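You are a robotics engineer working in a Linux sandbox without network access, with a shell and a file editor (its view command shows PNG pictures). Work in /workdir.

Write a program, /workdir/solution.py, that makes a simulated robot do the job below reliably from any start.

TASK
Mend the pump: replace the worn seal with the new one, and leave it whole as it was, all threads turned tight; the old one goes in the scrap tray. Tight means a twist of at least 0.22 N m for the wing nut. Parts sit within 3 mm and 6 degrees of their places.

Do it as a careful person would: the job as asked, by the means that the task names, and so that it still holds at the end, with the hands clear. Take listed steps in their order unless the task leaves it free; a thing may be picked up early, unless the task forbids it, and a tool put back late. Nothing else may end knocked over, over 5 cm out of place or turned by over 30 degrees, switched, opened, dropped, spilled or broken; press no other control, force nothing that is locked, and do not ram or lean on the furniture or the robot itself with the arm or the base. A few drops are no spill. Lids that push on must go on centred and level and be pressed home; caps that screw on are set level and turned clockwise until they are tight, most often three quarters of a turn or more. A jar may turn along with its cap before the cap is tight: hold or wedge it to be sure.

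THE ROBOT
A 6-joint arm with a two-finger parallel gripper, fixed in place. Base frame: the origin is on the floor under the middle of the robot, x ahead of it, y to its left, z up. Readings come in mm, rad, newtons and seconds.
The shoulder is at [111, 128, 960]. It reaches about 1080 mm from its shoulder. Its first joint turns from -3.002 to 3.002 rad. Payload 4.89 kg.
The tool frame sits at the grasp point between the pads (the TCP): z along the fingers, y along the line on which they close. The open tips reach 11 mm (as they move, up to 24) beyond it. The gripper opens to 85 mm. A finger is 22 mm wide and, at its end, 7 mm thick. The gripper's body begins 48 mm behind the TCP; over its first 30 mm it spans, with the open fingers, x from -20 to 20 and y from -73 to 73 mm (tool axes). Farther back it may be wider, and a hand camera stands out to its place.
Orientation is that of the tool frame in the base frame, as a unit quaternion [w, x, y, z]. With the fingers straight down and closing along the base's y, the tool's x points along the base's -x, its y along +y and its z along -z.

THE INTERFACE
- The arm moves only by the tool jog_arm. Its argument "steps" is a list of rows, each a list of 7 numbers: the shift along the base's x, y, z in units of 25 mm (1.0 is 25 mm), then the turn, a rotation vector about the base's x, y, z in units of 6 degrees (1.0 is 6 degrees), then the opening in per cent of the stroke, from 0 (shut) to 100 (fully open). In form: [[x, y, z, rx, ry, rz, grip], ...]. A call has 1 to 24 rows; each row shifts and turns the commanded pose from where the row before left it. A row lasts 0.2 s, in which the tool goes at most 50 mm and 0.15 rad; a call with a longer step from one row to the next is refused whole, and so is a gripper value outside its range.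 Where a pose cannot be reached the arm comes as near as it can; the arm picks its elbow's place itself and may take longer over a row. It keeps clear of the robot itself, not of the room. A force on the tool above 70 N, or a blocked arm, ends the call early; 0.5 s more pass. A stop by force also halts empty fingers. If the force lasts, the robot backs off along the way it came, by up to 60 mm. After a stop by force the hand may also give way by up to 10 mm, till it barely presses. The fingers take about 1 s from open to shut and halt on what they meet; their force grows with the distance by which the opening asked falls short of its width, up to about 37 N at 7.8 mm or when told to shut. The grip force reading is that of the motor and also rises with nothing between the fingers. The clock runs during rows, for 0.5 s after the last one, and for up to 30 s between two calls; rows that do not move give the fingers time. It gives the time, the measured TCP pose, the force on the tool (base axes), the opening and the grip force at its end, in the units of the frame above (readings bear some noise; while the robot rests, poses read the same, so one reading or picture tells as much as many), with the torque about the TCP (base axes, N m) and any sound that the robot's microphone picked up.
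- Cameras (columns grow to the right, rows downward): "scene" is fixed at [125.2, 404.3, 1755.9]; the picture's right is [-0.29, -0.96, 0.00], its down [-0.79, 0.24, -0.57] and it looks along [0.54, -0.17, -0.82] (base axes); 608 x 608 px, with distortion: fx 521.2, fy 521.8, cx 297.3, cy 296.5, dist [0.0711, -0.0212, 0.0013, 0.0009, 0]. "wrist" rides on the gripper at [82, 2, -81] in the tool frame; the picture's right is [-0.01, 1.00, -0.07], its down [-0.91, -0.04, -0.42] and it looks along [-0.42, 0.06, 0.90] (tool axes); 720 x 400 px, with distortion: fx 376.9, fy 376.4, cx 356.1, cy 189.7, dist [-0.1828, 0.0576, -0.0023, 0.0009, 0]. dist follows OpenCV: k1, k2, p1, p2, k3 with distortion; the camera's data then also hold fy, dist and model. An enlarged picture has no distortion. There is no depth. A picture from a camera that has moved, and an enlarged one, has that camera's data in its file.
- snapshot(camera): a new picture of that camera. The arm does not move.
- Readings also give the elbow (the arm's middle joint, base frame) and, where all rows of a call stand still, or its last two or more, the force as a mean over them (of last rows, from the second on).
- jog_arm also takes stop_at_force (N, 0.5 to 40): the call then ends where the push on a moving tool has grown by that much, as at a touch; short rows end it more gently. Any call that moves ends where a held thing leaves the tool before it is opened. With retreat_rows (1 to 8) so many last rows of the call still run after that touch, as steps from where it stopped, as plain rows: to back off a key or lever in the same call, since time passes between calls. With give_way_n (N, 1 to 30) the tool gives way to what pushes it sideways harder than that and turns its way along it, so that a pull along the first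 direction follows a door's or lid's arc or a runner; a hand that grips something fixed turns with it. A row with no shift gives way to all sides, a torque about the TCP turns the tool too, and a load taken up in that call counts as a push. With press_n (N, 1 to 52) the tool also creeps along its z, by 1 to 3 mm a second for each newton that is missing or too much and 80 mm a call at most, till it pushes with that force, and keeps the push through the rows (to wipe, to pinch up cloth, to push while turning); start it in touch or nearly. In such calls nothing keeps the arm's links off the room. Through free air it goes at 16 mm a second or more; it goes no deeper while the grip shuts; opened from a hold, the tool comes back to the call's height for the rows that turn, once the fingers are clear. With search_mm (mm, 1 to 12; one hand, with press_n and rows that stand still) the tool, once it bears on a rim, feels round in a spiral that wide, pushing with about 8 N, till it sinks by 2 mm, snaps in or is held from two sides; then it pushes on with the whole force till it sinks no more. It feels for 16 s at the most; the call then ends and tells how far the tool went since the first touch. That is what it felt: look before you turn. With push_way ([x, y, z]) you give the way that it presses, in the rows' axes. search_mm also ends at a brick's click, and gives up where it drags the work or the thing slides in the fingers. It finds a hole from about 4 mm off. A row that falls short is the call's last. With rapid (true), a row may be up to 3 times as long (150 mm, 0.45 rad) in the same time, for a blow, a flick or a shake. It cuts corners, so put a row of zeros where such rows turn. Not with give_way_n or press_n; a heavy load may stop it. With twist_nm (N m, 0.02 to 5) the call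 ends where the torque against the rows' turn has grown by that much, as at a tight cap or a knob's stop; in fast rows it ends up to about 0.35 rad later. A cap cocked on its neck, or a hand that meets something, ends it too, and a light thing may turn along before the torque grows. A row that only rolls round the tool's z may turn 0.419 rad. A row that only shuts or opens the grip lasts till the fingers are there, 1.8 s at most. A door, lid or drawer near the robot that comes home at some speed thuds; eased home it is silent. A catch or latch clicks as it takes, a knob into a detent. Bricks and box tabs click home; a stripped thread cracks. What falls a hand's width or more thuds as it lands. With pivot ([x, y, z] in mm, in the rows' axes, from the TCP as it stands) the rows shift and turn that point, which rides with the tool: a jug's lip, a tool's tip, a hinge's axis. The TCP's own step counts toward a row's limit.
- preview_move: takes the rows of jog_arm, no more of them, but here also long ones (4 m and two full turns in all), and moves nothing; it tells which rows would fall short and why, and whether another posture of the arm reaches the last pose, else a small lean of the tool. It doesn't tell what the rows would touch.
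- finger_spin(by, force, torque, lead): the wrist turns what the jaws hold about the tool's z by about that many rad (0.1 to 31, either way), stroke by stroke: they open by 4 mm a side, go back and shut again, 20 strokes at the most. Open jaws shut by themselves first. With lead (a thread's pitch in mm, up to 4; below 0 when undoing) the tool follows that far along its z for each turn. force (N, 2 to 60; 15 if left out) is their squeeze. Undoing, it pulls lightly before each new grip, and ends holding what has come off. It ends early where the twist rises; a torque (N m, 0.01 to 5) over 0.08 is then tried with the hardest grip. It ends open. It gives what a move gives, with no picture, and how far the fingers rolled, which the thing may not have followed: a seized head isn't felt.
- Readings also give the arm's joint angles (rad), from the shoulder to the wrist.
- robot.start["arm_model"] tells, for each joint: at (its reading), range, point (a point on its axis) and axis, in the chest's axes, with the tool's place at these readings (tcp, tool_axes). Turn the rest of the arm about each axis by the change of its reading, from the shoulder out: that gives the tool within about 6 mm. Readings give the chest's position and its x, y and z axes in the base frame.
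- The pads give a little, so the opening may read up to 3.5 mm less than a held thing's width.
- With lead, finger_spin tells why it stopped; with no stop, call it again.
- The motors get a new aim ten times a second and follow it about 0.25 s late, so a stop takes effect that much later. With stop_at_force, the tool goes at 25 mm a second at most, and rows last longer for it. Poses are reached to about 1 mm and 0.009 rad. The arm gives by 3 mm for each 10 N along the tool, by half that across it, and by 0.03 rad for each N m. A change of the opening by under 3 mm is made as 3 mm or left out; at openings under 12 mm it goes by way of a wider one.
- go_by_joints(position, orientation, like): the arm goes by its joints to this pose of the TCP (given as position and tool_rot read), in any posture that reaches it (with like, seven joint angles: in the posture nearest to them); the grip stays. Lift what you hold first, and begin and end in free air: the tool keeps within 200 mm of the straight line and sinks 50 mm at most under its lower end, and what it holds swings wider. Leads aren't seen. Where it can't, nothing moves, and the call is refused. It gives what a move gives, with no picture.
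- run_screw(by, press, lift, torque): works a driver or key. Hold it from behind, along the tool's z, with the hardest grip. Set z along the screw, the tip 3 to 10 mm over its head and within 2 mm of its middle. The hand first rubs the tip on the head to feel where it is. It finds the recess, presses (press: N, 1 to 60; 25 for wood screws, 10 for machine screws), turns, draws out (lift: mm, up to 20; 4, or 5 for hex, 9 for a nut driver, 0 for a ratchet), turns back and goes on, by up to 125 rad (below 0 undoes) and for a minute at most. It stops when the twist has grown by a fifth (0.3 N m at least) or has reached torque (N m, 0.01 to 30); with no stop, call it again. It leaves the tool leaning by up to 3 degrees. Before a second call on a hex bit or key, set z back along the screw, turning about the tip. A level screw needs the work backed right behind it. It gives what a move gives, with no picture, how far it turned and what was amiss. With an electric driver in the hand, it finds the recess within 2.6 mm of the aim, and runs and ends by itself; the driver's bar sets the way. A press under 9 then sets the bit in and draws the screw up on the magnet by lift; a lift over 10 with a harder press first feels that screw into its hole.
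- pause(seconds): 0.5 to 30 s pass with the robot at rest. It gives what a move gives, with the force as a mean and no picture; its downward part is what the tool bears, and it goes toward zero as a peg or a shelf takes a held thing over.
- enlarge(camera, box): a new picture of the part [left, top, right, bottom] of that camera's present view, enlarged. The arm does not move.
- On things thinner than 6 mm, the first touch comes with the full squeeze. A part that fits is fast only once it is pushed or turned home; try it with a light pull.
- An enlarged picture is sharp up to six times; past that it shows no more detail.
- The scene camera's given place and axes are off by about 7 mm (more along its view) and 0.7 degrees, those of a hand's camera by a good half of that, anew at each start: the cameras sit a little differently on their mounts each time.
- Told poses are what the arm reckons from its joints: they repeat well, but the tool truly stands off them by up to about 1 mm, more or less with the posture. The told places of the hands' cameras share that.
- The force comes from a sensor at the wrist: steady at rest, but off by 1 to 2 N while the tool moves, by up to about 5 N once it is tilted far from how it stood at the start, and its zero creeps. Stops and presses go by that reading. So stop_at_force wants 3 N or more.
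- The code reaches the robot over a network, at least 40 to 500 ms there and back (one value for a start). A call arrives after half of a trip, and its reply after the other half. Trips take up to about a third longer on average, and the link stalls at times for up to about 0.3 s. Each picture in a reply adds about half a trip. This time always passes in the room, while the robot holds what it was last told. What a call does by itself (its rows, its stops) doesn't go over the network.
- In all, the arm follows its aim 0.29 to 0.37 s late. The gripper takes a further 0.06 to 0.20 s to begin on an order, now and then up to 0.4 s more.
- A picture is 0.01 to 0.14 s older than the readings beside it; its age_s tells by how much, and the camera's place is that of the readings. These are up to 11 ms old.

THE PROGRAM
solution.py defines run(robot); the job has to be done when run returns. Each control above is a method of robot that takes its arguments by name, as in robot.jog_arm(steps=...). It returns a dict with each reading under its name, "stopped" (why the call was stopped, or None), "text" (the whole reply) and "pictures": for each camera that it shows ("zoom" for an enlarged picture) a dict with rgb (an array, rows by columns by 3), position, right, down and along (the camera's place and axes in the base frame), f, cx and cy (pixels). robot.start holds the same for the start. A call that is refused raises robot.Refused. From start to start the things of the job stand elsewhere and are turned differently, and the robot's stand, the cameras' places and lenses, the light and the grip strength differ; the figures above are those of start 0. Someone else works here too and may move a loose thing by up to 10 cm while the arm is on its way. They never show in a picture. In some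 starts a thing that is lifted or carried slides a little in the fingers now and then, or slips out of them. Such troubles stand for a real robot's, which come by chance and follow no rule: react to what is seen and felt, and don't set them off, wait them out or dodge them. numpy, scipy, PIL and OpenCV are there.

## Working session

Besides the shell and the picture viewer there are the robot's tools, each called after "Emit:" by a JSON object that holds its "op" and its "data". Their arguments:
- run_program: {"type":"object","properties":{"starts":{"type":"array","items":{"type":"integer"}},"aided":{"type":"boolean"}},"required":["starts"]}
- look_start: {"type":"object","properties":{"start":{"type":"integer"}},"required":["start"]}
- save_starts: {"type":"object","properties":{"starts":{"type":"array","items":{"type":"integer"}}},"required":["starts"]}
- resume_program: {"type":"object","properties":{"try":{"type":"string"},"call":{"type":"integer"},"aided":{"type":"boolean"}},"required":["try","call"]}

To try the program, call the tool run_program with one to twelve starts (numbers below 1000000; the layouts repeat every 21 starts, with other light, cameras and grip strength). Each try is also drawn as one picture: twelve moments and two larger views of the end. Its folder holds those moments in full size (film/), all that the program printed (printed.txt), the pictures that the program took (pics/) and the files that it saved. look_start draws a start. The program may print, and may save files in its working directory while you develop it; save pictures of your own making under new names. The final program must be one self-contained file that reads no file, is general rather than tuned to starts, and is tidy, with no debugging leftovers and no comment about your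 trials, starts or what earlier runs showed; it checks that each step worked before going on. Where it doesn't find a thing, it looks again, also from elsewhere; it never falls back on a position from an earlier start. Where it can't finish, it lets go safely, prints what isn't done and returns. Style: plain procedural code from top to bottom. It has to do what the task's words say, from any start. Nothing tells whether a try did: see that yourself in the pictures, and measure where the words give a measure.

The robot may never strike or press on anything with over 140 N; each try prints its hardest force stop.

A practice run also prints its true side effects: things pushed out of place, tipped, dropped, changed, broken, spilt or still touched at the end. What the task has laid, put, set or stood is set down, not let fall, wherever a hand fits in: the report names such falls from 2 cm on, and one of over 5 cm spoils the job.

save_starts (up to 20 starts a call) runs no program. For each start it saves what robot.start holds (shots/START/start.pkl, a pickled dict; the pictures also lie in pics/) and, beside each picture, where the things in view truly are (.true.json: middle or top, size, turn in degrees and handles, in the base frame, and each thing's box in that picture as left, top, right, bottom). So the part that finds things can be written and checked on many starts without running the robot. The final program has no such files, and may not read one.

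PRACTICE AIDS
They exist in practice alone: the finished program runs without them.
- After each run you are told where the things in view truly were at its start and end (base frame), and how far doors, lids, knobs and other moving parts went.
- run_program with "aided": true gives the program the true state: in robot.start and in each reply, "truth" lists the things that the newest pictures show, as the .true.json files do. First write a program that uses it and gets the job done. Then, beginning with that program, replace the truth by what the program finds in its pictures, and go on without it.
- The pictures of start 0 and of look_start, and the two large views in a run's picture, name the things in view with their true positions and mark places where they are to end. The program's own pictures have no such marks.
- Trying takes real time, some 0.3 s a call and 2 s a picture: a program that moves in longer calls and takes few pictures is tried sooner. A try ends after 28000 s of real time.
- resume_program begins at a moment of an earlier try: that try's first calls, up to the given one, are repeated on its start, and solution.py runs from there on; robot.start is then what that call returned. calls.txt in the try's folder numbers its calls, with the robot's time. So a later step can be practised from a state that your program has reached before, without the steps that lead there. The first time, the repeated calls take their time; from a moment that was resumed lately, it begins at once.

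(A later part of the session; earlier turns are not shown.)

```bash
cd /workdir && wc -l src/*.py && cat src/g_handle.py
```

```text
   81 src/a_core.py
   39 src/b_shapes.py
  186 src/c_vision.py
  200 src/d_motion.py
  118 src/e_survey.py
  240 src/f_find.py
  402 src/g_handle.py
  334 src/h_job.py
   90 src/z_dev.py
 1690 total


# ---------------------------------------------------------------- seeing parts

def picture_of(part, pose, margin):
    return close_up(pose[:3] + 0.6 * part["height"] * axes_of(pose)[:, 2], part["radius"] + margin)


def all_turns(shape, pose, step):
    """The pose at evenly spread turns, as far as they make the shape look different."""
    return [turned(pose, angle) for angle in np.arange(-shape["repeat"] / 2, (shape["repeat"] + step) / 2, step)]


def others(part, places=("pump", "loose", "tray")):
    return [other for other in work["parts"].values() if other["place"] in places and other["name"] != part["name"]]


def standing_pose(part, view, pose, reach):
    """The best match for the part on its foot within reach mm of this pose."""
    shape, taken = part["shape"], [other["pose"] for other in others(part)]
    if reach > 5:
        pose = np.append(search([view], shape, all_turns(shape, pose, 0.25), reach, 0.8, taken)[:3], pose[3:])
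        pose = search([view], shape, all_turns(shape, pose, 0.04), 0.5, 0.5)
    else:
        pose = search([view], shape, [pose], reach, 0.6)
    return fit([view], shape, pose, [2, 2, 0, 0, 0, 0.2, 0], 1.3)


def lying_pose(part, view, place, reach, side):
    """The best match for the part on that side within reach mm of this place."""
    (tilt, height, rolls), scale = side, part["pose"][6]
    guesses = [np.array([*(place - 0.45 * part["height"] * np.sin(tilt) * heading(way) + height * scale * UP),
                         *(tilt * heading(way + TURN / 4))[:2], way + TURN / 4 + roll, scale])
               for roll in rolls for way in np.arange(0, TURN, TURN / 36)]
    pose = search([view], part["shape"], guesses, reach, 1, [other["pose"] for other in others(part)])
    return fit([view], part["shape"], pose, [2, 2, 1, 0.2, 0.2, 0.2, 0], 2)


def recognise(part, reach):
    """Looks for the part standing within reach mm of where it is thought to be, and corrects its pose."""
    view = picture_of(part, part["pose"], reach + 4)
    pose = standing_pose(part, view, part["pose"], reach)
    if support([view], part["shape"], pose) < 0.4:
        return False
    part["pose"] = pose
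    return True


def recognise_fallen(part, place, reach):
    """Looks for the part, any way up, within reach mm of a place on some surface, and notes its pose."""
    shape, upright = part["shape"], np.array([*place, 0, 0, *part["pose"][5:]])
    view, least = picture_of(part, upright, reach + 4), 0.5 if shape["sides"] else 0.35
    pose = standing_pose(part, view, upright, reach)
    if certainty(view, shape, pose) < least:
        pose = max((lying_pose(part, view, place, reach, side) for side in shape["sides"]),
                   key=lambda pose: certainty(view, shape, pose), default=pose)
    if certainty(view, shape, pose) < least:
        return False
    part["pose"], part["floor"] = spout_right([view], pose, 0) if shape is CASING else pose, place[2]
    return True


def lies(part):
    return np.hypot(*part["pose"][3:5]) > 0.45


def find_on_pump(part):
    """Looks for the part anywhere along its shaft or stud, and notes its pose."""
    shape, seat, entry = part["shape"], seat_of(part), entry_of(part)
    views = [picture_of(part, raised(seat, entry / 2), 4 + entry / 2)]
    poses = all_turns(shape, seat, 0.17) if shape is NUT else [seat]
    guesses = [raised(pose, height) for height in np.arange(-1, entry + 1) for pose in poses]
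    pose = fit(views, shape, search(views, shape, guesses, 0, 0.8), [0.05, 0.05, 2, 0, 0, 0.1, 0], 1.2)
    if support(views, shape, pose, 0.7) < 0.45:
        return False
    part["pose"], part["place"] = pose if shape is NUT or pose[2] > seat[2] + 3 else seat, "pump"
    return True


def find_perched(part):
    """Looks for the part caught askew on the tips of the shaft and the studs, and notes its pose."""
    shape, top = part["shape"], raised(seat_of(part), entry_of(part))
    view = picture_of(part, top, 25)
    tilts = [np.zeros(3)] + [tilt * heading(way) for tilt in (0.16, 0.32) for way in np.arange(0, TURN, 0.13 / tilt)]
    guesses = [top + [0, 0, height, *tilt, 0] for height in range(-2, 15, 4) for tilt in tilts]
    pose = fit([view], shape, search([view], shape, guesses, 28, 1), [2, 2, 2, 0.1, 0.1, 0.2, 0], 2)
    if certainty(view, shape, pose) < 0.55 or pose[2] < top[2] - 5:
        return False
    part["pose"], part["floor"], part["place"] = pose, pose[2], "loose"
    return True


def obstacles(but):
    """Upright cylinders (x, y, top, radius) round the pump, the parts on the table and what the fingers have felt."""
    pump = work["pump"]
    pieces = [((0, 0, 121), 71), ((52, 0, 105), 36), ((0, 0, 153), 15), ((0, 0, SHAFT_TOP), 6)]
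    pieces += [(stud + STUD_TOP * UP, 3) for stud in STUDS]
    if work["parts"]["casing"]["place"] == "pump":
        pieces += [((0, 0, 176), 52), ((0, 0, INLET_TOP), 21), ((-65, 0, 166), 21)]
        pieces += [(stud + 199 * UP, 18) for stud in STUDS]
    found = [(*placed(pump, top), radius * pump[6]) for top, radius in pieces]
    found += [(*(part["pose"][:3] + part["height"] * UP), part["radius"]) for part in others(but, ("loose", "tray"))]
    return np.array(found + but["felt"])


def spot_strays(part, view, last):
    """Places where this view shows something of the part's size that is not accounted for, the likeliest first."""
    level = work["table"] + part["height"] / 2
    rgb, seen = from_above(view, level)
    for x, y, top, radius in obstacles(part):
        for share in np.linspace(0, max(top - level, 0) / (view["eye"][2] - level), 8):
            seen &= apart(GRID + share * (view["eye"] - GRID), np.array([x, y])) > 0.85 * radius
    size = min(part["radius"], 55)
    change = np.log((rgb + 10) / (cv2.medianBlur(rgb.astype(np.uint8), 2 * int(2 * size / CELL) + 1) + 10.0))
    odd = np.clip(np.abs(change.mean(2)) + 2 * np.ptp(change, axis=2) - 0.2, 0, 0.6) * (seen & work["bench"])
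    likely = (0.25 + 0.75 * ring_mean(work["bare"], 0, size)) / (1 + apart(GRID, last) / 400)
    places = peaks(ring_mean(odd, 0, size) * likely * seen, 10, size + 12, 0.025)
    return [place + (work["tray"][2] if apart(place, work["tray"]) < 52 else work["table"]) * UP for place in places]


def places_to_look(part, last):
    """Moves the hand about and yields the places in its sight, each with a reach, where a lost part may be."""
    arm["opening"] = FULL_OPENING
    deck = SEAT["nut"] if work["parts"]["casing"]["place"] == "pump" else SEAT["casing"]
    tried = []
    for view in itertools.chain(look_round(last), sweep(680, 0)):
        places = [place for place in spot_strays(part, view, last) if sum(apart(place, old) < 12 for old in tried) < 2]
        tried += places[:4]
        for place in places[:4]:
            yield place, 8 + part["radius"] / 2
        if part["shape"]["sides"] and max(apart(last, work["pump"]), apart(arm["position"], work["pump"]) - 60) < 110:
            yield placed(work["pump"], deck * UP), 60


def find_again(part):
    """Looks for a part that fell or was moved: on its shaft or stud if it was lost near them, then round about."""
    last = part["pose"].copy()
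    if apart(last, work["pump"]) < 120:
        go_over_pump()
        if find_perched(part) or find_on_pump(part):
            return
    if not any(recognise_fallen(part, place, reach) for place, reach in places_to_look(part, last)):
        part["pose"], work["pump lost"] = last, True
        raise RuntimeError(f"the {part['name']} was not found")
    part["place"] = "loose"


# ---------------------------------------------------------------- handling parts

CRAMPED = 1000


def awkwardness(position, axes, part):
    """A cost for a hand pose by the table: over CRAMPED if it may brush something, infinite if it cannot be."""
    stretch, normal, _ = arm_plane(position, axes[:, 2])
    roll = roll_of(position, axes)
    # A hand that leans far across the forearm would meet it.
    if stretch > REACH or abs(roll) > ROLL_LIMIT or axes[:, 2] @ normal < -0.5:
        return np.inf
    centres, radii = arm_balls(position, axes)
    things, heights = obstacles(part), centres[:, 2] - radii - work["table"]
    beside, over = apart(centres[:, None], things) - things[:, 3], centres[:, None, 2] - things[:, 2]
    room = (np.hypot(beside.clip(0), over.clip(0)).min(1) - radii).min()
    if room < -8 or heights[radii > 21].min() < 2:
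        return np.inf
    room = min(room, heights[radii > 21].min())
    low = cells_of(centres[(heights < 150) & (radii > 40) & (apart(centres, position) > 60)])
    over_things = np.sum(work["bench"][low] & ~work["bare"][low])
    inward = max(axes[:, 2] @ np.cross(UP, normal), 0)
    return (CRAMPED * (room < 2) + 4 * max(25 - room, 0) + 20 * over_things + 5 * abs(roll)
            + 60 * np.arccos(min(-axes[2, 2], 1)) + 300 * inward)


def hand_for(part, pose):
    """The hand pose that puts the held part at this pose."""
    offset, axes = part["hold"]
    hand = axes_of(pose) @ axes.T
    return pose[:3] - hand @ offset, hand


def pose_from(foot, axes, scale):
    lean = np.cross(UP, axes[:, 2])
    tilt = lean * np.arctan2(np.linalg.norm(lean), axes[2, 2]) / max(np.linalg.norm(lean), 1e-9)
    level = rot(-tilt) @ axes
    return np.array([*foot, *tilt[:2], np.arctan2(level[1, 0], level[0, 0]), scale])


def held_pose(part):
    offset, axes = part["hold"]
    return pose_from(arm["position"] + arm["axes"] @ offset, arm["axes"] @ axes, part["pose"][6])


def note_hold(part, pose):
    part["hold"] = (pose[:3] - arm["position"]) @ arm["axes"], arm["axes"].T @ axes_of(pose)
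    part["place"], part["felt"] = "hand", []


def gripping(part):
    return 0.7 * part["width"] < arm["width"] < part["width"] + 4


def slid_pose(part, views, shape):
    """The best match for a held part that may have slid and swung in the fingers."""
    pose = held_pose(part)
    pads = pose[:3] + (part["tips"] + 5) * axes_of(pose)[:, 2]
    swings = [rot(angle * arm["axes"][:, 1]) for angle in np.arange(-4, 5) * 0.07]
    guesses = [pose_from(pads + swing @ (pose[:3] - pads) - drop * UP, swing @ axes_of(pose), pose[6])
               for swing in swings for drop in (0, 3, 6)]
    return fit(views, shape, search(views, shape, guesses, 6, 0.6), [1, 1, 2, 0.05, 0.05, 0.1, 0], 1.2)


def look_in_hand(part, just_gripped=False):
    """Measures how the part sits in the fingers. False if it cannot be made out."""
    pose, shape = held_pose(part), part["shape"]
    views = [picture_of(part, pose, 9)]
    if shape is SEAL:
        squash = min((arm["width"] + 0.5) / part["width"], 1)
        shape = dict(shape, edges=shape["edges"] * [1, squash, 1, 1, squash, 1])
    guesses = [turned(pose, yaw) for yaw in (np.arange(-5, 6) * 0.09 if shape is NUT else [0])]
    pose = fit(views, shape, search(views, shape, guesses, 1.5, 0.3), [0.3, 0.3, 0.05, 0.01, 0.01, 0.1, 0], 0.8)
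    match = support(views, shape, pose)
    if just_gripped:
        part["match"] = match
    elif match < 0.7 * part["match"]:
        slid = slid_pose(part, views, shape)
        match, pose = max((match, pose), (support(views, shape, slid), slid), key=lambda trial: trial[0])
    if match > 0.35:
        note_hold(part, pose)
    return match > 0.35


def require_square(part):
    """Makes sure that the part sits straight enough in the fingers to be fitted; a nut also has to turn true."""
    offset, axes = part["hold"]
    aside, tilt = (1.5, 0.06) if part["shape"] is NUT else (7, 0.16)
    if np.hypot(*offset[:2]) > aside + tilt * part["tips"] or np.hypot(*axes[:2, 2]) > tilt or not gripping(part):
        raise RuntimeError(f"the {part['name']} sits askew in the fingers")


def open_width(part):
    return part["width"] + (17 if part["shape"] is NUT else 14)


def release(part, place):
    part["place"] = place
    set_opening(min(max(open_width(part), arm["width"] + 12), FULL_OPENING))


def grip_at(part, axes):
    """The hand pose with these axes that grips the part; a leaning hand keeps its lower corner as high."""
    lean = np.hypot(*axes[:2, 2])
    pads = part["pose"][:3] + (part["tips"] + 5) * axes_of(part["pose"])[:, 2]
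    corner = 11 * abs(axes[:, 0] @ axes_of(part["pose"])[:, 2])
    tips = pads + (corner - 5) * UP + 4 * lean * axes[:, 2] * [1, 1, 0]
    return tips - tip_depth(part["width"]) * axes[:, 2], axes


def grip_on_table(part, limit=CRAMPED):
    """The best hand pose for a part on the table, upright if that can be, else leaning. None if there is no room."""
    yaws = part["pose"][5] + np.arange(0, TURN, np.pi if part["shape"]["repeat"] else TURN / 72)
    for leans in ([0], np.arange(-1.15, 1.16, 0.05)):
        grips = [grip_at(part, pointing_down(yaw) @ rot([0, lean, 0])) for yaw in yaws for lean in leans]
        costs = [awkwardness(*grip, part) for grip in grips]
        if min(costs) < limit:
            return grips[int(np.argmin(costs))]
    return None


def require_seen(part, seen):
    if not seen:
        part["place"] = "lost"
        raise RuntimeError(f"the {part['name']} is not where it was")


def come_down(part, position, axes):
    """Lowers the open fingers toward a part; where they meet something, the next try keeps away."""
    if touches(position, axes, 5, 8):
        tips = [arm["position"] + axes @ [0, side * (arm["width"] / 2 + 8), tip_depth(arm["width"])] for side in (1, -1)]
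        part["felt"] += [(*tip, 0) for tip in tips]
        raise RuntimeError(f"the fingers met something beside the {part['name']}")


def grasp(part, axes):
    """Comes down round the part, looks at it once more and shuts the fingers, which centre and square it."""
    position = grip_at(part, axes)[0]
    arm["opening"] = open_width(part)
    move(position + (part["height"] - part["tips"] + 6) * UP, axes)
    come_down(part, position, axes)
    require_seen(part, recognise(part, 3))
    settle(*grip_at(part, axes), 0.5)
    set_opening(0)
    require_seen(part, gripping(part))
    foot, axes, across = part["pose"][:3], axes_of(part["pose"]), arm["axes"][:, 1]
    squared = rot(np.cross(across, axes[:, 2]) * (axes[:, 2] @ across)) @ axes
    pose = pose_from(foot - across * ((foot - arm["position"]) @ across), squared, part["pose"][6])
    if not part["shape"]["repeat"]:
        pose[5] = np.arctan2(arm["axes"][1, 1], arm["axes"][0, 1]) + TURN / 4
    note_hold(part, pose)
    look_in_hand(part, just_gripped=True)


def pick_up(part):
    position, axes = grip_on_table(part)
    arm["opening"] = max(open_width(part), 45)
    travel(position + 50 * UP, axes)
    require_seen(part, recognise(part, 14))
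    position, axes = grip_on_table(part) or grip_at(part, axes)
    if np.linalg.norm(rotvec(axes @ arm["axes"].T)) > 0.7:
        travel(position + 50 * UP, axes)
    grasp(part, axes)
    rise(20, pace=10)


def free_spot(part):
    """A pose on the bare table for the held part, near the pump and away from the edge, with room for the arm."""
    room = ndimage.distance_transform_edt(work["bare"]) * CELL
    room = np.minimum(room, apart(GRID, work["tray"]) - 80)
    for x, y, _, radius in obstacles(part):
        room = np.minimum(room, apart(GRID, np.array([x, y])) - radius)
    room -= part["radius"]
    edge = ndimage.distance_transform_edt(work["bench"]) * CELL
    cost = apart(GRID, work["pump"]) - 4 * np.minimum(room, 45) - 2 * np.minimum(edge, 140)
    usable = (room > 22 + 10 * lies(part)) & (apart(GRID, work["pump"]) > 140 + 60 * lies(part))
    usable &= np.abs(apart(GRID, SHOULDER) - 665) < 200 - 30 * lies(part)
    best = np.inf, None
    for place in peaks(np.where(usable, -cost, -1e4), 150, 24, -1e4):
        if cost[cells_of(place)] > best[0]:
            break
        for yaw in np.arange(0, TURN, TURN / 24):
            pose = np.array([*place[:2], work["table"], 0, 0, yaw, part["pose"][6]])
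            effort = awkwardness(*hand_for(part, pose), part)
            if effort < CRAMPED and cost[cells_of(place)] + 2 * effort < best[0]:
                best = cost[cells_of(place)] + 2 * effort, pose
    if best[1] is None:
        raise RuntimeError(f"there is no room to put the {part['name']} down")
    return best[1]


def carry(part, pose):
    travel(*hand_for(part, pose), hanging=part["hold"][0][2])


def set_down(part, pose):
    """Stands the held part at this pose, feeling for the surface before letting go."""
    position, axes = hand_for(part, pose)
    carry(part, raised(pose, 40))
    look_in_hand(part)
    felt = touches(position + 6 * UP, axes, 5, 6) or touches(position - 7 * UP, axes, 1.5, 4.5)
    if not felt or held_pose(part)[2] > pose[2] + 10:
        work["bare"] &= apart(GRID, pose) > 60
        raise RuntimeError(f"the surface under the {part['name']} was not felt where it should be")
    part["pose"] = np.array([*held_pose(part)[:2], pose[2], 0, 0, *held_pose(part)[5:]])
    release(part, "loose")
    rise(35, pace=20)


def park(part):
    set_down(part, free_spot(part))


def under(part):
    """The point of the surface under the middle of a part, however it lies."""
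    middle = part["pose"][:3] + 0.45 * part["height"] * axes_of(part["pose"])[:, 2]
    return np.append(middle[:2], part["floor"] if lies(part) else part["pose"][2])


def tipping_grip(part):
    """The upright hand pose across a part on its side that leaves its foot standing out from the fingers."""
    tilt, way = np.hypot(*part["pose"][3:5]), np.arctan2(-part["pose"][3], part["pose"][4])
    tips = under(part) + max(0.5 * part["height"], 8) * np.sin(tilt) * heading(way)
    position = tips + tip_depth(2 * part["radius"]) * UP
    return position, rolled(position, -UP, np.clip(roll_of(position, pointing_down(way)), -3, 3))


def rearrange(part):
    """Takes a part that cannot be gripped properly to a free spot, if possible tipping it back onto its foot."""
    tipping = lies(part) and awkwardness(*tipping_grip(part), part) < CRAMPED
    lump = dict(part, shape={"repeat": 0}, pose=np.array([*under(part), 0, 0, 0, part["pose"][6]]))
    grip = tipping_grip(part) if tipping else grip_on_table(lump) or grip_on_table(lump, np.inf)
    if not grip:
        raise RuntimeError(f"the {part['name']} cannot be reached")
    position, axes = grip
    arm["opening"] = max(open_width(part), 48)
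    travel(np.append(position[:2], work["top"] + 47), axes)
    come_down(part, position + 40 * UP, axes)
    recognise_fallen(part, under(part), 12)
    position, lump["pose"][:3] = position + under(part) - lump["pose"][:3], under(part)
    come_down(part, position + 6 * UP, axes)
    if touches(position - 10 * lies(part) * UP, axes, 1.5, 5):
        rise(2.5)
    set_opening(0)
    require_seen(part, arm["width"] > 2)
    note_hold(part, lump["pose"])
    part["match"] = 0
    if tipping and lies(part):
        # From its side a part is tipped until it drops onto its foot; a nut on its wings first goes onto its side.
        tilt = np.hypot(*part["pose"][3:5])
        lean = min(tilt, 1.2) if tilt < 1.83 else 0.55
        part["hold"] = part["hold"][0] - [apart(part["pose"], under(part)), 0, 0], rot([0, -lean, 0]) @ part["hold"][1]
    rise(30, pace=10)
    park(part)
    part["place"] = "lost"
```

```bash
cd /workdir && cat src/h_job.py; cat tmp/t1.py; cat build.sh
```

```text
# ---------------------------------------------------------------- parts on the shaft

NUDGES = [np.zeros(3)] * 2 + [radius * heading(i * TURN / count) for radius, count in ((0.6, 4), (1.1, 6), (1.8, 8))
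                              for i in range(count)]


def lift_off(part):
    """Draws a part straight up off the shaft or the studs."""
    look_at_pump()
    require_seen(part, find_on_pump(part))
    grasp(part, shaft_axes())
    rise(seat_of(part)[2] + entry_of(part) + 12 - part["pose"][2], pace=5)


def hold_over(part, goal):
    """Carries the part to above its goal on the pump, and checks both the grip and the pump there."""
    require_square(part)
    carry(part, raised(goal(part), entry_of(part) + 28))
    if not look_in_hand(part):
        raise RuntimeError(f"the {part['name']} cannot be made out in the fingers")
    require_square(part)
    if part["shape"] is not CASING:
        check_pump()


def lower_over(part, goal, nudges, sink, force):
    """Lowers the held part over its shaft or stud, nudge by nudge. True once it sinks that far past the top."""
    entry = entry_of(part)
    touching = touches(*hand_for(part, raised(goal, entry + 3)), 5, force)
    for nudge in nudges:
        excess = held_pose(part)[2] - goal[2] - entry
        if not -entry - 4 < excess < 12:
            work["pump lost"] = True
            raise RuntimeError(f"the pump was not felt under the {part['name']} where it should be")
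        if touching:
            if excess > 0.8:
                note_hold(part, raised(held_pose(part), -excess))
            rise(goal[2] + entry + 4 - held_pose(part)[2], pace=4)
            look_in_hand(part)
            require_square(part)
        aim, touching = goal + np.append(nudge, np.zeros(4)), True
        settle(*hand_for(part, raised(aim, entry + 2)))
        touches(*hand_for(part, raised(aim, -6)), 1.5, force)
        if -4 < held_pose(part)[2] - goal[2] < entry - sink:
            return True
    return False


def shaft_goal(part):
    """The part's seat; a ring is turned so that the fingers pass between the studs."""
    seat = seat_of(part)
    if not part["shape"]["repeat"]:
        seat[5] = pose_from(UP, shaft_axes() @ part["hold"][1], 1)[5]
    return seat


def press_seal(seal):
    """Presses the seal home with the finger tips on either side of the shaft."""
    top, opening = seat_of(seal)[:3] + seal["height"] * UP, 16 * seal["pose"][6]
    settle(np.append(top[:2], seal["pose"][2] + seal["height"] + tip_depth(opening) + 8), shaft_axes(), 0.5)
    set_opening(opening)
    touches(top + (tip_depth(opening) - 3) * UP, shaft_axes(), 2, 6)
    for force in (25, 50, 50):
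        jog([row()] * 10, press_n=force)
        gap = arm["position"][2] - tip_depth(opening) - top[2]
        if force == 50 and gap < 1:
            break
    rise(25, pace=5)
    if abs(gap) > 2:
        raise RuntimeError("the new seal does not go home")


def put_on_shaft(part):
    hold_over(part, shaft_goal)
    goal = shaft_goal(part)
    if not lower_over(part, goal, NUDGES, 1.2 if part["shape"] is SEAL else 4, 6):
        raise RuntimeError(f"the {part['name']} does not go on")
    if held_pose(part)[2] > goal[2] + 1.5:
        touches(*hand_for(part, raised(goal, -7)), 2.4, 21)
    release(part, "pump")
    require_seen(part, find_on_pump(part))
    if part["shape"] is SEAL:
        press_seal(part)
    elif part["pose"][2] > goal[2] + 3:
        raise RuntimeError(f"the {part['name']} is not down on its seat")
    rise(40)
    look_at_pump()


# ---------------------------------------------------------------- the wing nuts

PITCH = 1.0
# The nuts are turned to this twist, safely above the 0.22 N m asked.
TIGHT = 0.36


def nut_grip(nut, roll):
    """The hand pose on a nut's hub at this roll of the wrist."""
    hub = nut["pose"][:3] + 6 * UP
    along = at_roll(hub + 26 * UP, 0)[:, 2]
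    position = hub - (tip_depth(nut["width"]) + nut["tips"] - 6 + 6 * np.hypot(*along[:2])) * along
    return position, rolled(position, along, roll)


def note_rest():
    """Notes what the force sensor reads while the hand touches nothing."""
    arm["rest"] = arm["force"][2], arm["torque"][2]


def grip_hub(nut, roll):
    note_rest()
    move(*nut_grip(nut, roll), pace=10)
    set_opening(0)


def take_new_grip(nut, roll):
    """Lets the nut go, rolls the wrist above its wings and comes down round it again."""
    above = arm["aim"] + 25 * UP
    axes = at_roll(above, arm["roll"])
    jog([row(opening=open_width(nut))] + rows_between(arm["aim"], arm["aim_axes"], above, axes)
        + roll_rows(roll - arm["roll"], axes[:, 2]))
    grip_hub(nut, roll)


def turn_nut(nut, roll, pace=0.41, **options):
    """Rolls the wrist to there, following the thread. False if the twist stopped it."""
    start = arm["roll"]
    free = jog(roll_rows(roll - start, arm["aim_axes"][:, 2], pace, PITCH * (start - roll) / TURN * UP), **options)
    nut["pose"][2] -= PITCH * (arm["roll"] - start) / (2 * ROLL_LIMIT)
    nut["pose"][5] = np.arctan2(arm["axes"][1, 0], arm["axes"][0, 0])
    require_seen(nut, arm["width"] > 0.7 * nut["width"])
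    return free


def stroke(nut, roll, **options):
    """Turns the nut as far as that roll. The first half turn swings the hand round the stud and so shows its axis."""
    if abs(roll - arm["roll"]) > np.pi:
        start = arm["position"]
        if not turn_nut(nut, arm["roll"] + np.copysign(np.pi, roll), **options):
            return False
        nut["pose"][:2] += ((start + arm["position"]) / 2 - nut_grip(nut, 0)[0])[:2]
    return turn_nut(nut, roll, **options)


def comes_off():
    """A light pull tells a free nut from one that is on its thread."""
    start = arm["position"][2]
    jog([row((4 + GIVE * max(arm["force"][2] - arm["rest"][0], 0)) * UP), row(), row()])
    return arm["force"][2] - arm["rest"][0] > -2.5 and arm["position"][2] - start > 1.5


def unscrew(nut):
    look_at_pump()
    position, axes = nut_grip(nut, 0)
    wings = heading(nut["pose"][5]) @ axes
    roll = min(np.arctan2(wings[1], wings[0]) % np.pi, ROLL_LIMIT)
    arm["opening"] = open_width(nut)
    travel(position + 35 * UP, at_roll(position + 35 * UP, roll))
    require_seen(nut, find_on_pump(nut))
    grip_hub(nut, roll)
    for _ in range(12):
        stroke(nut, -ROLL_LIMIT)
        if nut["pose"][2] > seat_of(nut)[2] + 4.5 and comes_off():
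            nut["hold"] = np.array([0, 0, tip_depth(nut["width"]) + nut["tips"]]), np.diag([1.0, -1, -1])
            nut["place"] = "hand"
            rise(12, pace=4)
            look_in_hand(nut, just_gripped=True)
            return
        take_new_grip(nut, ROLL_LIMIT)
    raise RuntimeError(f"the {nut['name']} does not come off")


def stud_goal(nut):
    """The nut's seat, with the wrist wound back for a full clockwise stroke."""
    seat = seat_of(nut)
    return pose_from(seat[:3], at_roll(seat[:3] + 38 * UP, 0.04 - ROLL_LIMIT) @ nut["hold"][1], seat[6])


def start_thread(nut):
    """Sets the held nut on its stud and turns it under a light push until a pull shows that it has caught."""
    for nudge in NUDGES[1:6]:
        hold_over(nut, stud_goal)
        goal = stud_goal(nut)
        views = [close_up(goal[:3], 18)]
        stud = fit(views, BARE_STUD, search(views, BARE_STUD, [seat_of(nut)], 2, 0.4), [1, 1, 0, 0, 0, 0, 0], 0.7)
        if support(views, BARE_STUD, stud) > 0.5:
            goal[:2] = stud[:2]
        note_rest()
        lower_over(nut, goal, [nudge] * 2, 1, 4.5)
        jog(roll_rows(ROLL_LIMIT - arm["roll"], arm["aim_axes"][:, 2], 0.26), press_n=7)
        nut["pose"] = raised(goal, held_pose(nut)[2] - goal[2])
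        if not comes_off():
            nut["place"] = "pump"
            return
        rise(10, pace=5)
    raise RuntimeError(f"the {nut['name']} does not catch its thread")


def tighten(nut):
    """Runs the nut down stroke by stroke; near its seat it goes step by step until the twist is enough."""
    for _ in range(12):
        take_new_grip(nut, -ROLL_LIMIT)
        if nut["pose"][2] > seat_of(nut)[2] + 1.9 * PITCH:
            stroke(nut, ROLL_LIMIT, twist_nm=0.3)
        roll, twist = arm["roll"], 0
        while roll < ROLL_LIMIT - 0.05:
            roll = min(roll + (0.38 if twist < 0.1 else 0.1), ROLL_LIMIT)
            turn_nut(nut, roll, 0.13)
            twist = arm["torque"][2] - arm["rest"][1]
            if twist > TIGHT:
                return
    raise RuntimeError(f"the {nut['name']} does not get tight")


def screw_on(nut):
    start_thread(nut)
    tighten(nut)
    release(nut, "pump")
    require_seen(nut, find_on_pump(nut))
    if nut["pose"][2] > seat_of(nut)[2] + 2.5:
        raise RuntimeError(f"the {nut['name']} jams above its seat")
    rise(45)
    look_at_pump()


# ---------------------------------------------------------------- the job

def take(part):
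    """Gets the part into the hand from wherever it is."""
    for _ in range(5):
        if part["place"] == "lost":
            find_again(part)
        if part["place"] == "pump":
            return unscrew(part) if part["shape"] is NUT else lift_off(part)
        if not lies(part) and grip_on_table(part):
            return pick_up(part)
        rearrange(part)
    raise RuntimeError(f"the {part['name']} does not get back on its foot")


def set_aside(name):
    take(work["parts"][name])
    park(work["parts"][name])


def bring_near(name):
    """Moves a part that only a leaning hand can reach to where an upright hand can take it."""
    part = work["parts"][name]
    grip = part["place"] == "loose" and grip_on_table(part)
    if not grip or grip[1][2, 2] > -0.9999:
        set_aside(name)


def scrap(name):
    part = work["parts"][name]
    if part["place"] != "tray":
        take(part)
        find_tray()
        poses = [np.array([*work["tray"], 0, 0, yaw, part["pose"][6]]) for yaw in np.arange(0, TURN, TURN / 24)]
        set_down(part, min(poses, key=lambda pose: awkwardness(*hand_for(part, pose), part)))
    find_tray()
    part["pose"][:3] = work["tray"]
    require_seen(part, recognise(part, 32))
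    part["place"] = "tray"


def mount(name):
    part = work["parts"][name]
    take(part)
    if part["shape"] is NUT:
        screw_on(part)
    else:
        put_on_shaft(part)


STEPS = [("find the pump, the scrap tray and the new seal", find_work),
         ("bring the new seal within reach", bring_near, "new seal")]
STEPS += [(f"take off the {name}", set_aside, name) for name in (*NUTS, "casing", "impeller", "spring")]
STEPS += [("put the worn seal in the scrap tray", scrap, "worn seal")]
STEPS += [(f"fit the {name}", mount, name) for name in ("new seal", "spring", "impeller", "casing")]
STEPS += [(f"fit and tighten the {name}", mount, name) for name in reversed(NUTS)]
STEPS += [("make sure that the worn seal is still in the scrap tray", scrap, "worn seal")]


def clear_hand():
    """Sets down what the hand holds, lets go and goes up above everything."""
    part = held_part()
    if part:
        rise(65, pace=5)
        park(part)
    elif arm["opening"] == 0:
        set_opening(min(arm["width"] + 17, FULL_OPENING))
    if arm["aim"][2] < work.get("top", 0) + 40:
        rise(work["top"] + 45 - arm["aim"][2], pace=20)


def let_go():
    """The last resort for a part that finds no proper place: it is lowered onto whatever is below."""
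    part = held_part()
    if part:
        touches(np.append(arm["aim"][:2], work["table"]), arm["aim_axes"], 5, 5)
        release(part, "lost")
    clear_hand()


def attempt(label, step, *arguments):
    """Tries a step a few times, each time afresh from where things then are. True once it has worked."""
    for again in range(10):
        try:
            if again:
                clear_hand()
            if work.get("pump lost"):
                find_pump_again()
            step(*arguments)
            return True
        except (RuntimeError, arm["robot"].Refused) as trouble:
            print(f"While trying to {label}: {trouble}.")
        if arm["knocks"] > 1:
            break
    return False


def run(robot):
    work.clear()
    wake(robot)
    left = list(STEPS)
    while left and attempt(*left[0]):
        left.pop(0)
    work["pump lost"], arm["knocks"] = False, 0
    if not attempt("get the hand clear", clear_hand):
        attempt("let go", let_go)
    print("Not done: " + "; ".join(step[0] for step in left) + "." if left else "The pump is mended.")
exec(open('/workdir/tmp/dv.py').read())
import re
from multiprocessing import Pool
def one(d):
    run=os.path.basename(d); out=[]; W=pickle.load(open(sorted(glob.glob(d+'/ck*.pkl'))[0],'rb'))[3]; work.update(W)
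    for l in open(d+'/log.txt'):
        m=re.search(r'SEE find_on_pump<find_on_pump<find_again (\w+) \[(\d+)\].*sup (\S+)',l)
        if not m or len(out)>5: continue
        v=runview(run,int(m[2])); globals()['picture_of']=lambda *a:v
        part=[p for p in work['parts'].values() if p['kind']==m[1].lower()][0]; part['shape']=globals()[m[1]]; C=[]
        globals()['certainty']=lambda *a:(C.append((_c(*a),a[2])),C[-1][0])[1]; t0=time.time()
        r=find_perched(part); t=[(t['centre'],t.get('tilt')) for t in v['truth'] if part['kind'] in t['name'] and 'centre' in t]
        out.append('%s %s %s sup %s -> %s cert %.2f %s tilt %.0f %s %.0fs'%(run[9:],m[2],m[1][:3],m[3],r,C[-1][0],np.round(placed(C[-1][1],10*UP)),np.degrees(np.hypot(*C[-1][1][3:5])),t[:1],time.time()-t0))
    return out
_c=certainty
print('\n'.join(sum(Pool(8).map(one,sorted(glob.glob('/workdir/runs/029_*'))),[])).replace('.0,',','))
cd /workdir; cat src/[a-y]_*.py src/z_dev.py $@ > solution.py; python3 -c "import ast;ast.parse(open('solution.py').read())"; python3 -m pyflakes solution.py 2>/dev/null | grep -v redefinition
```

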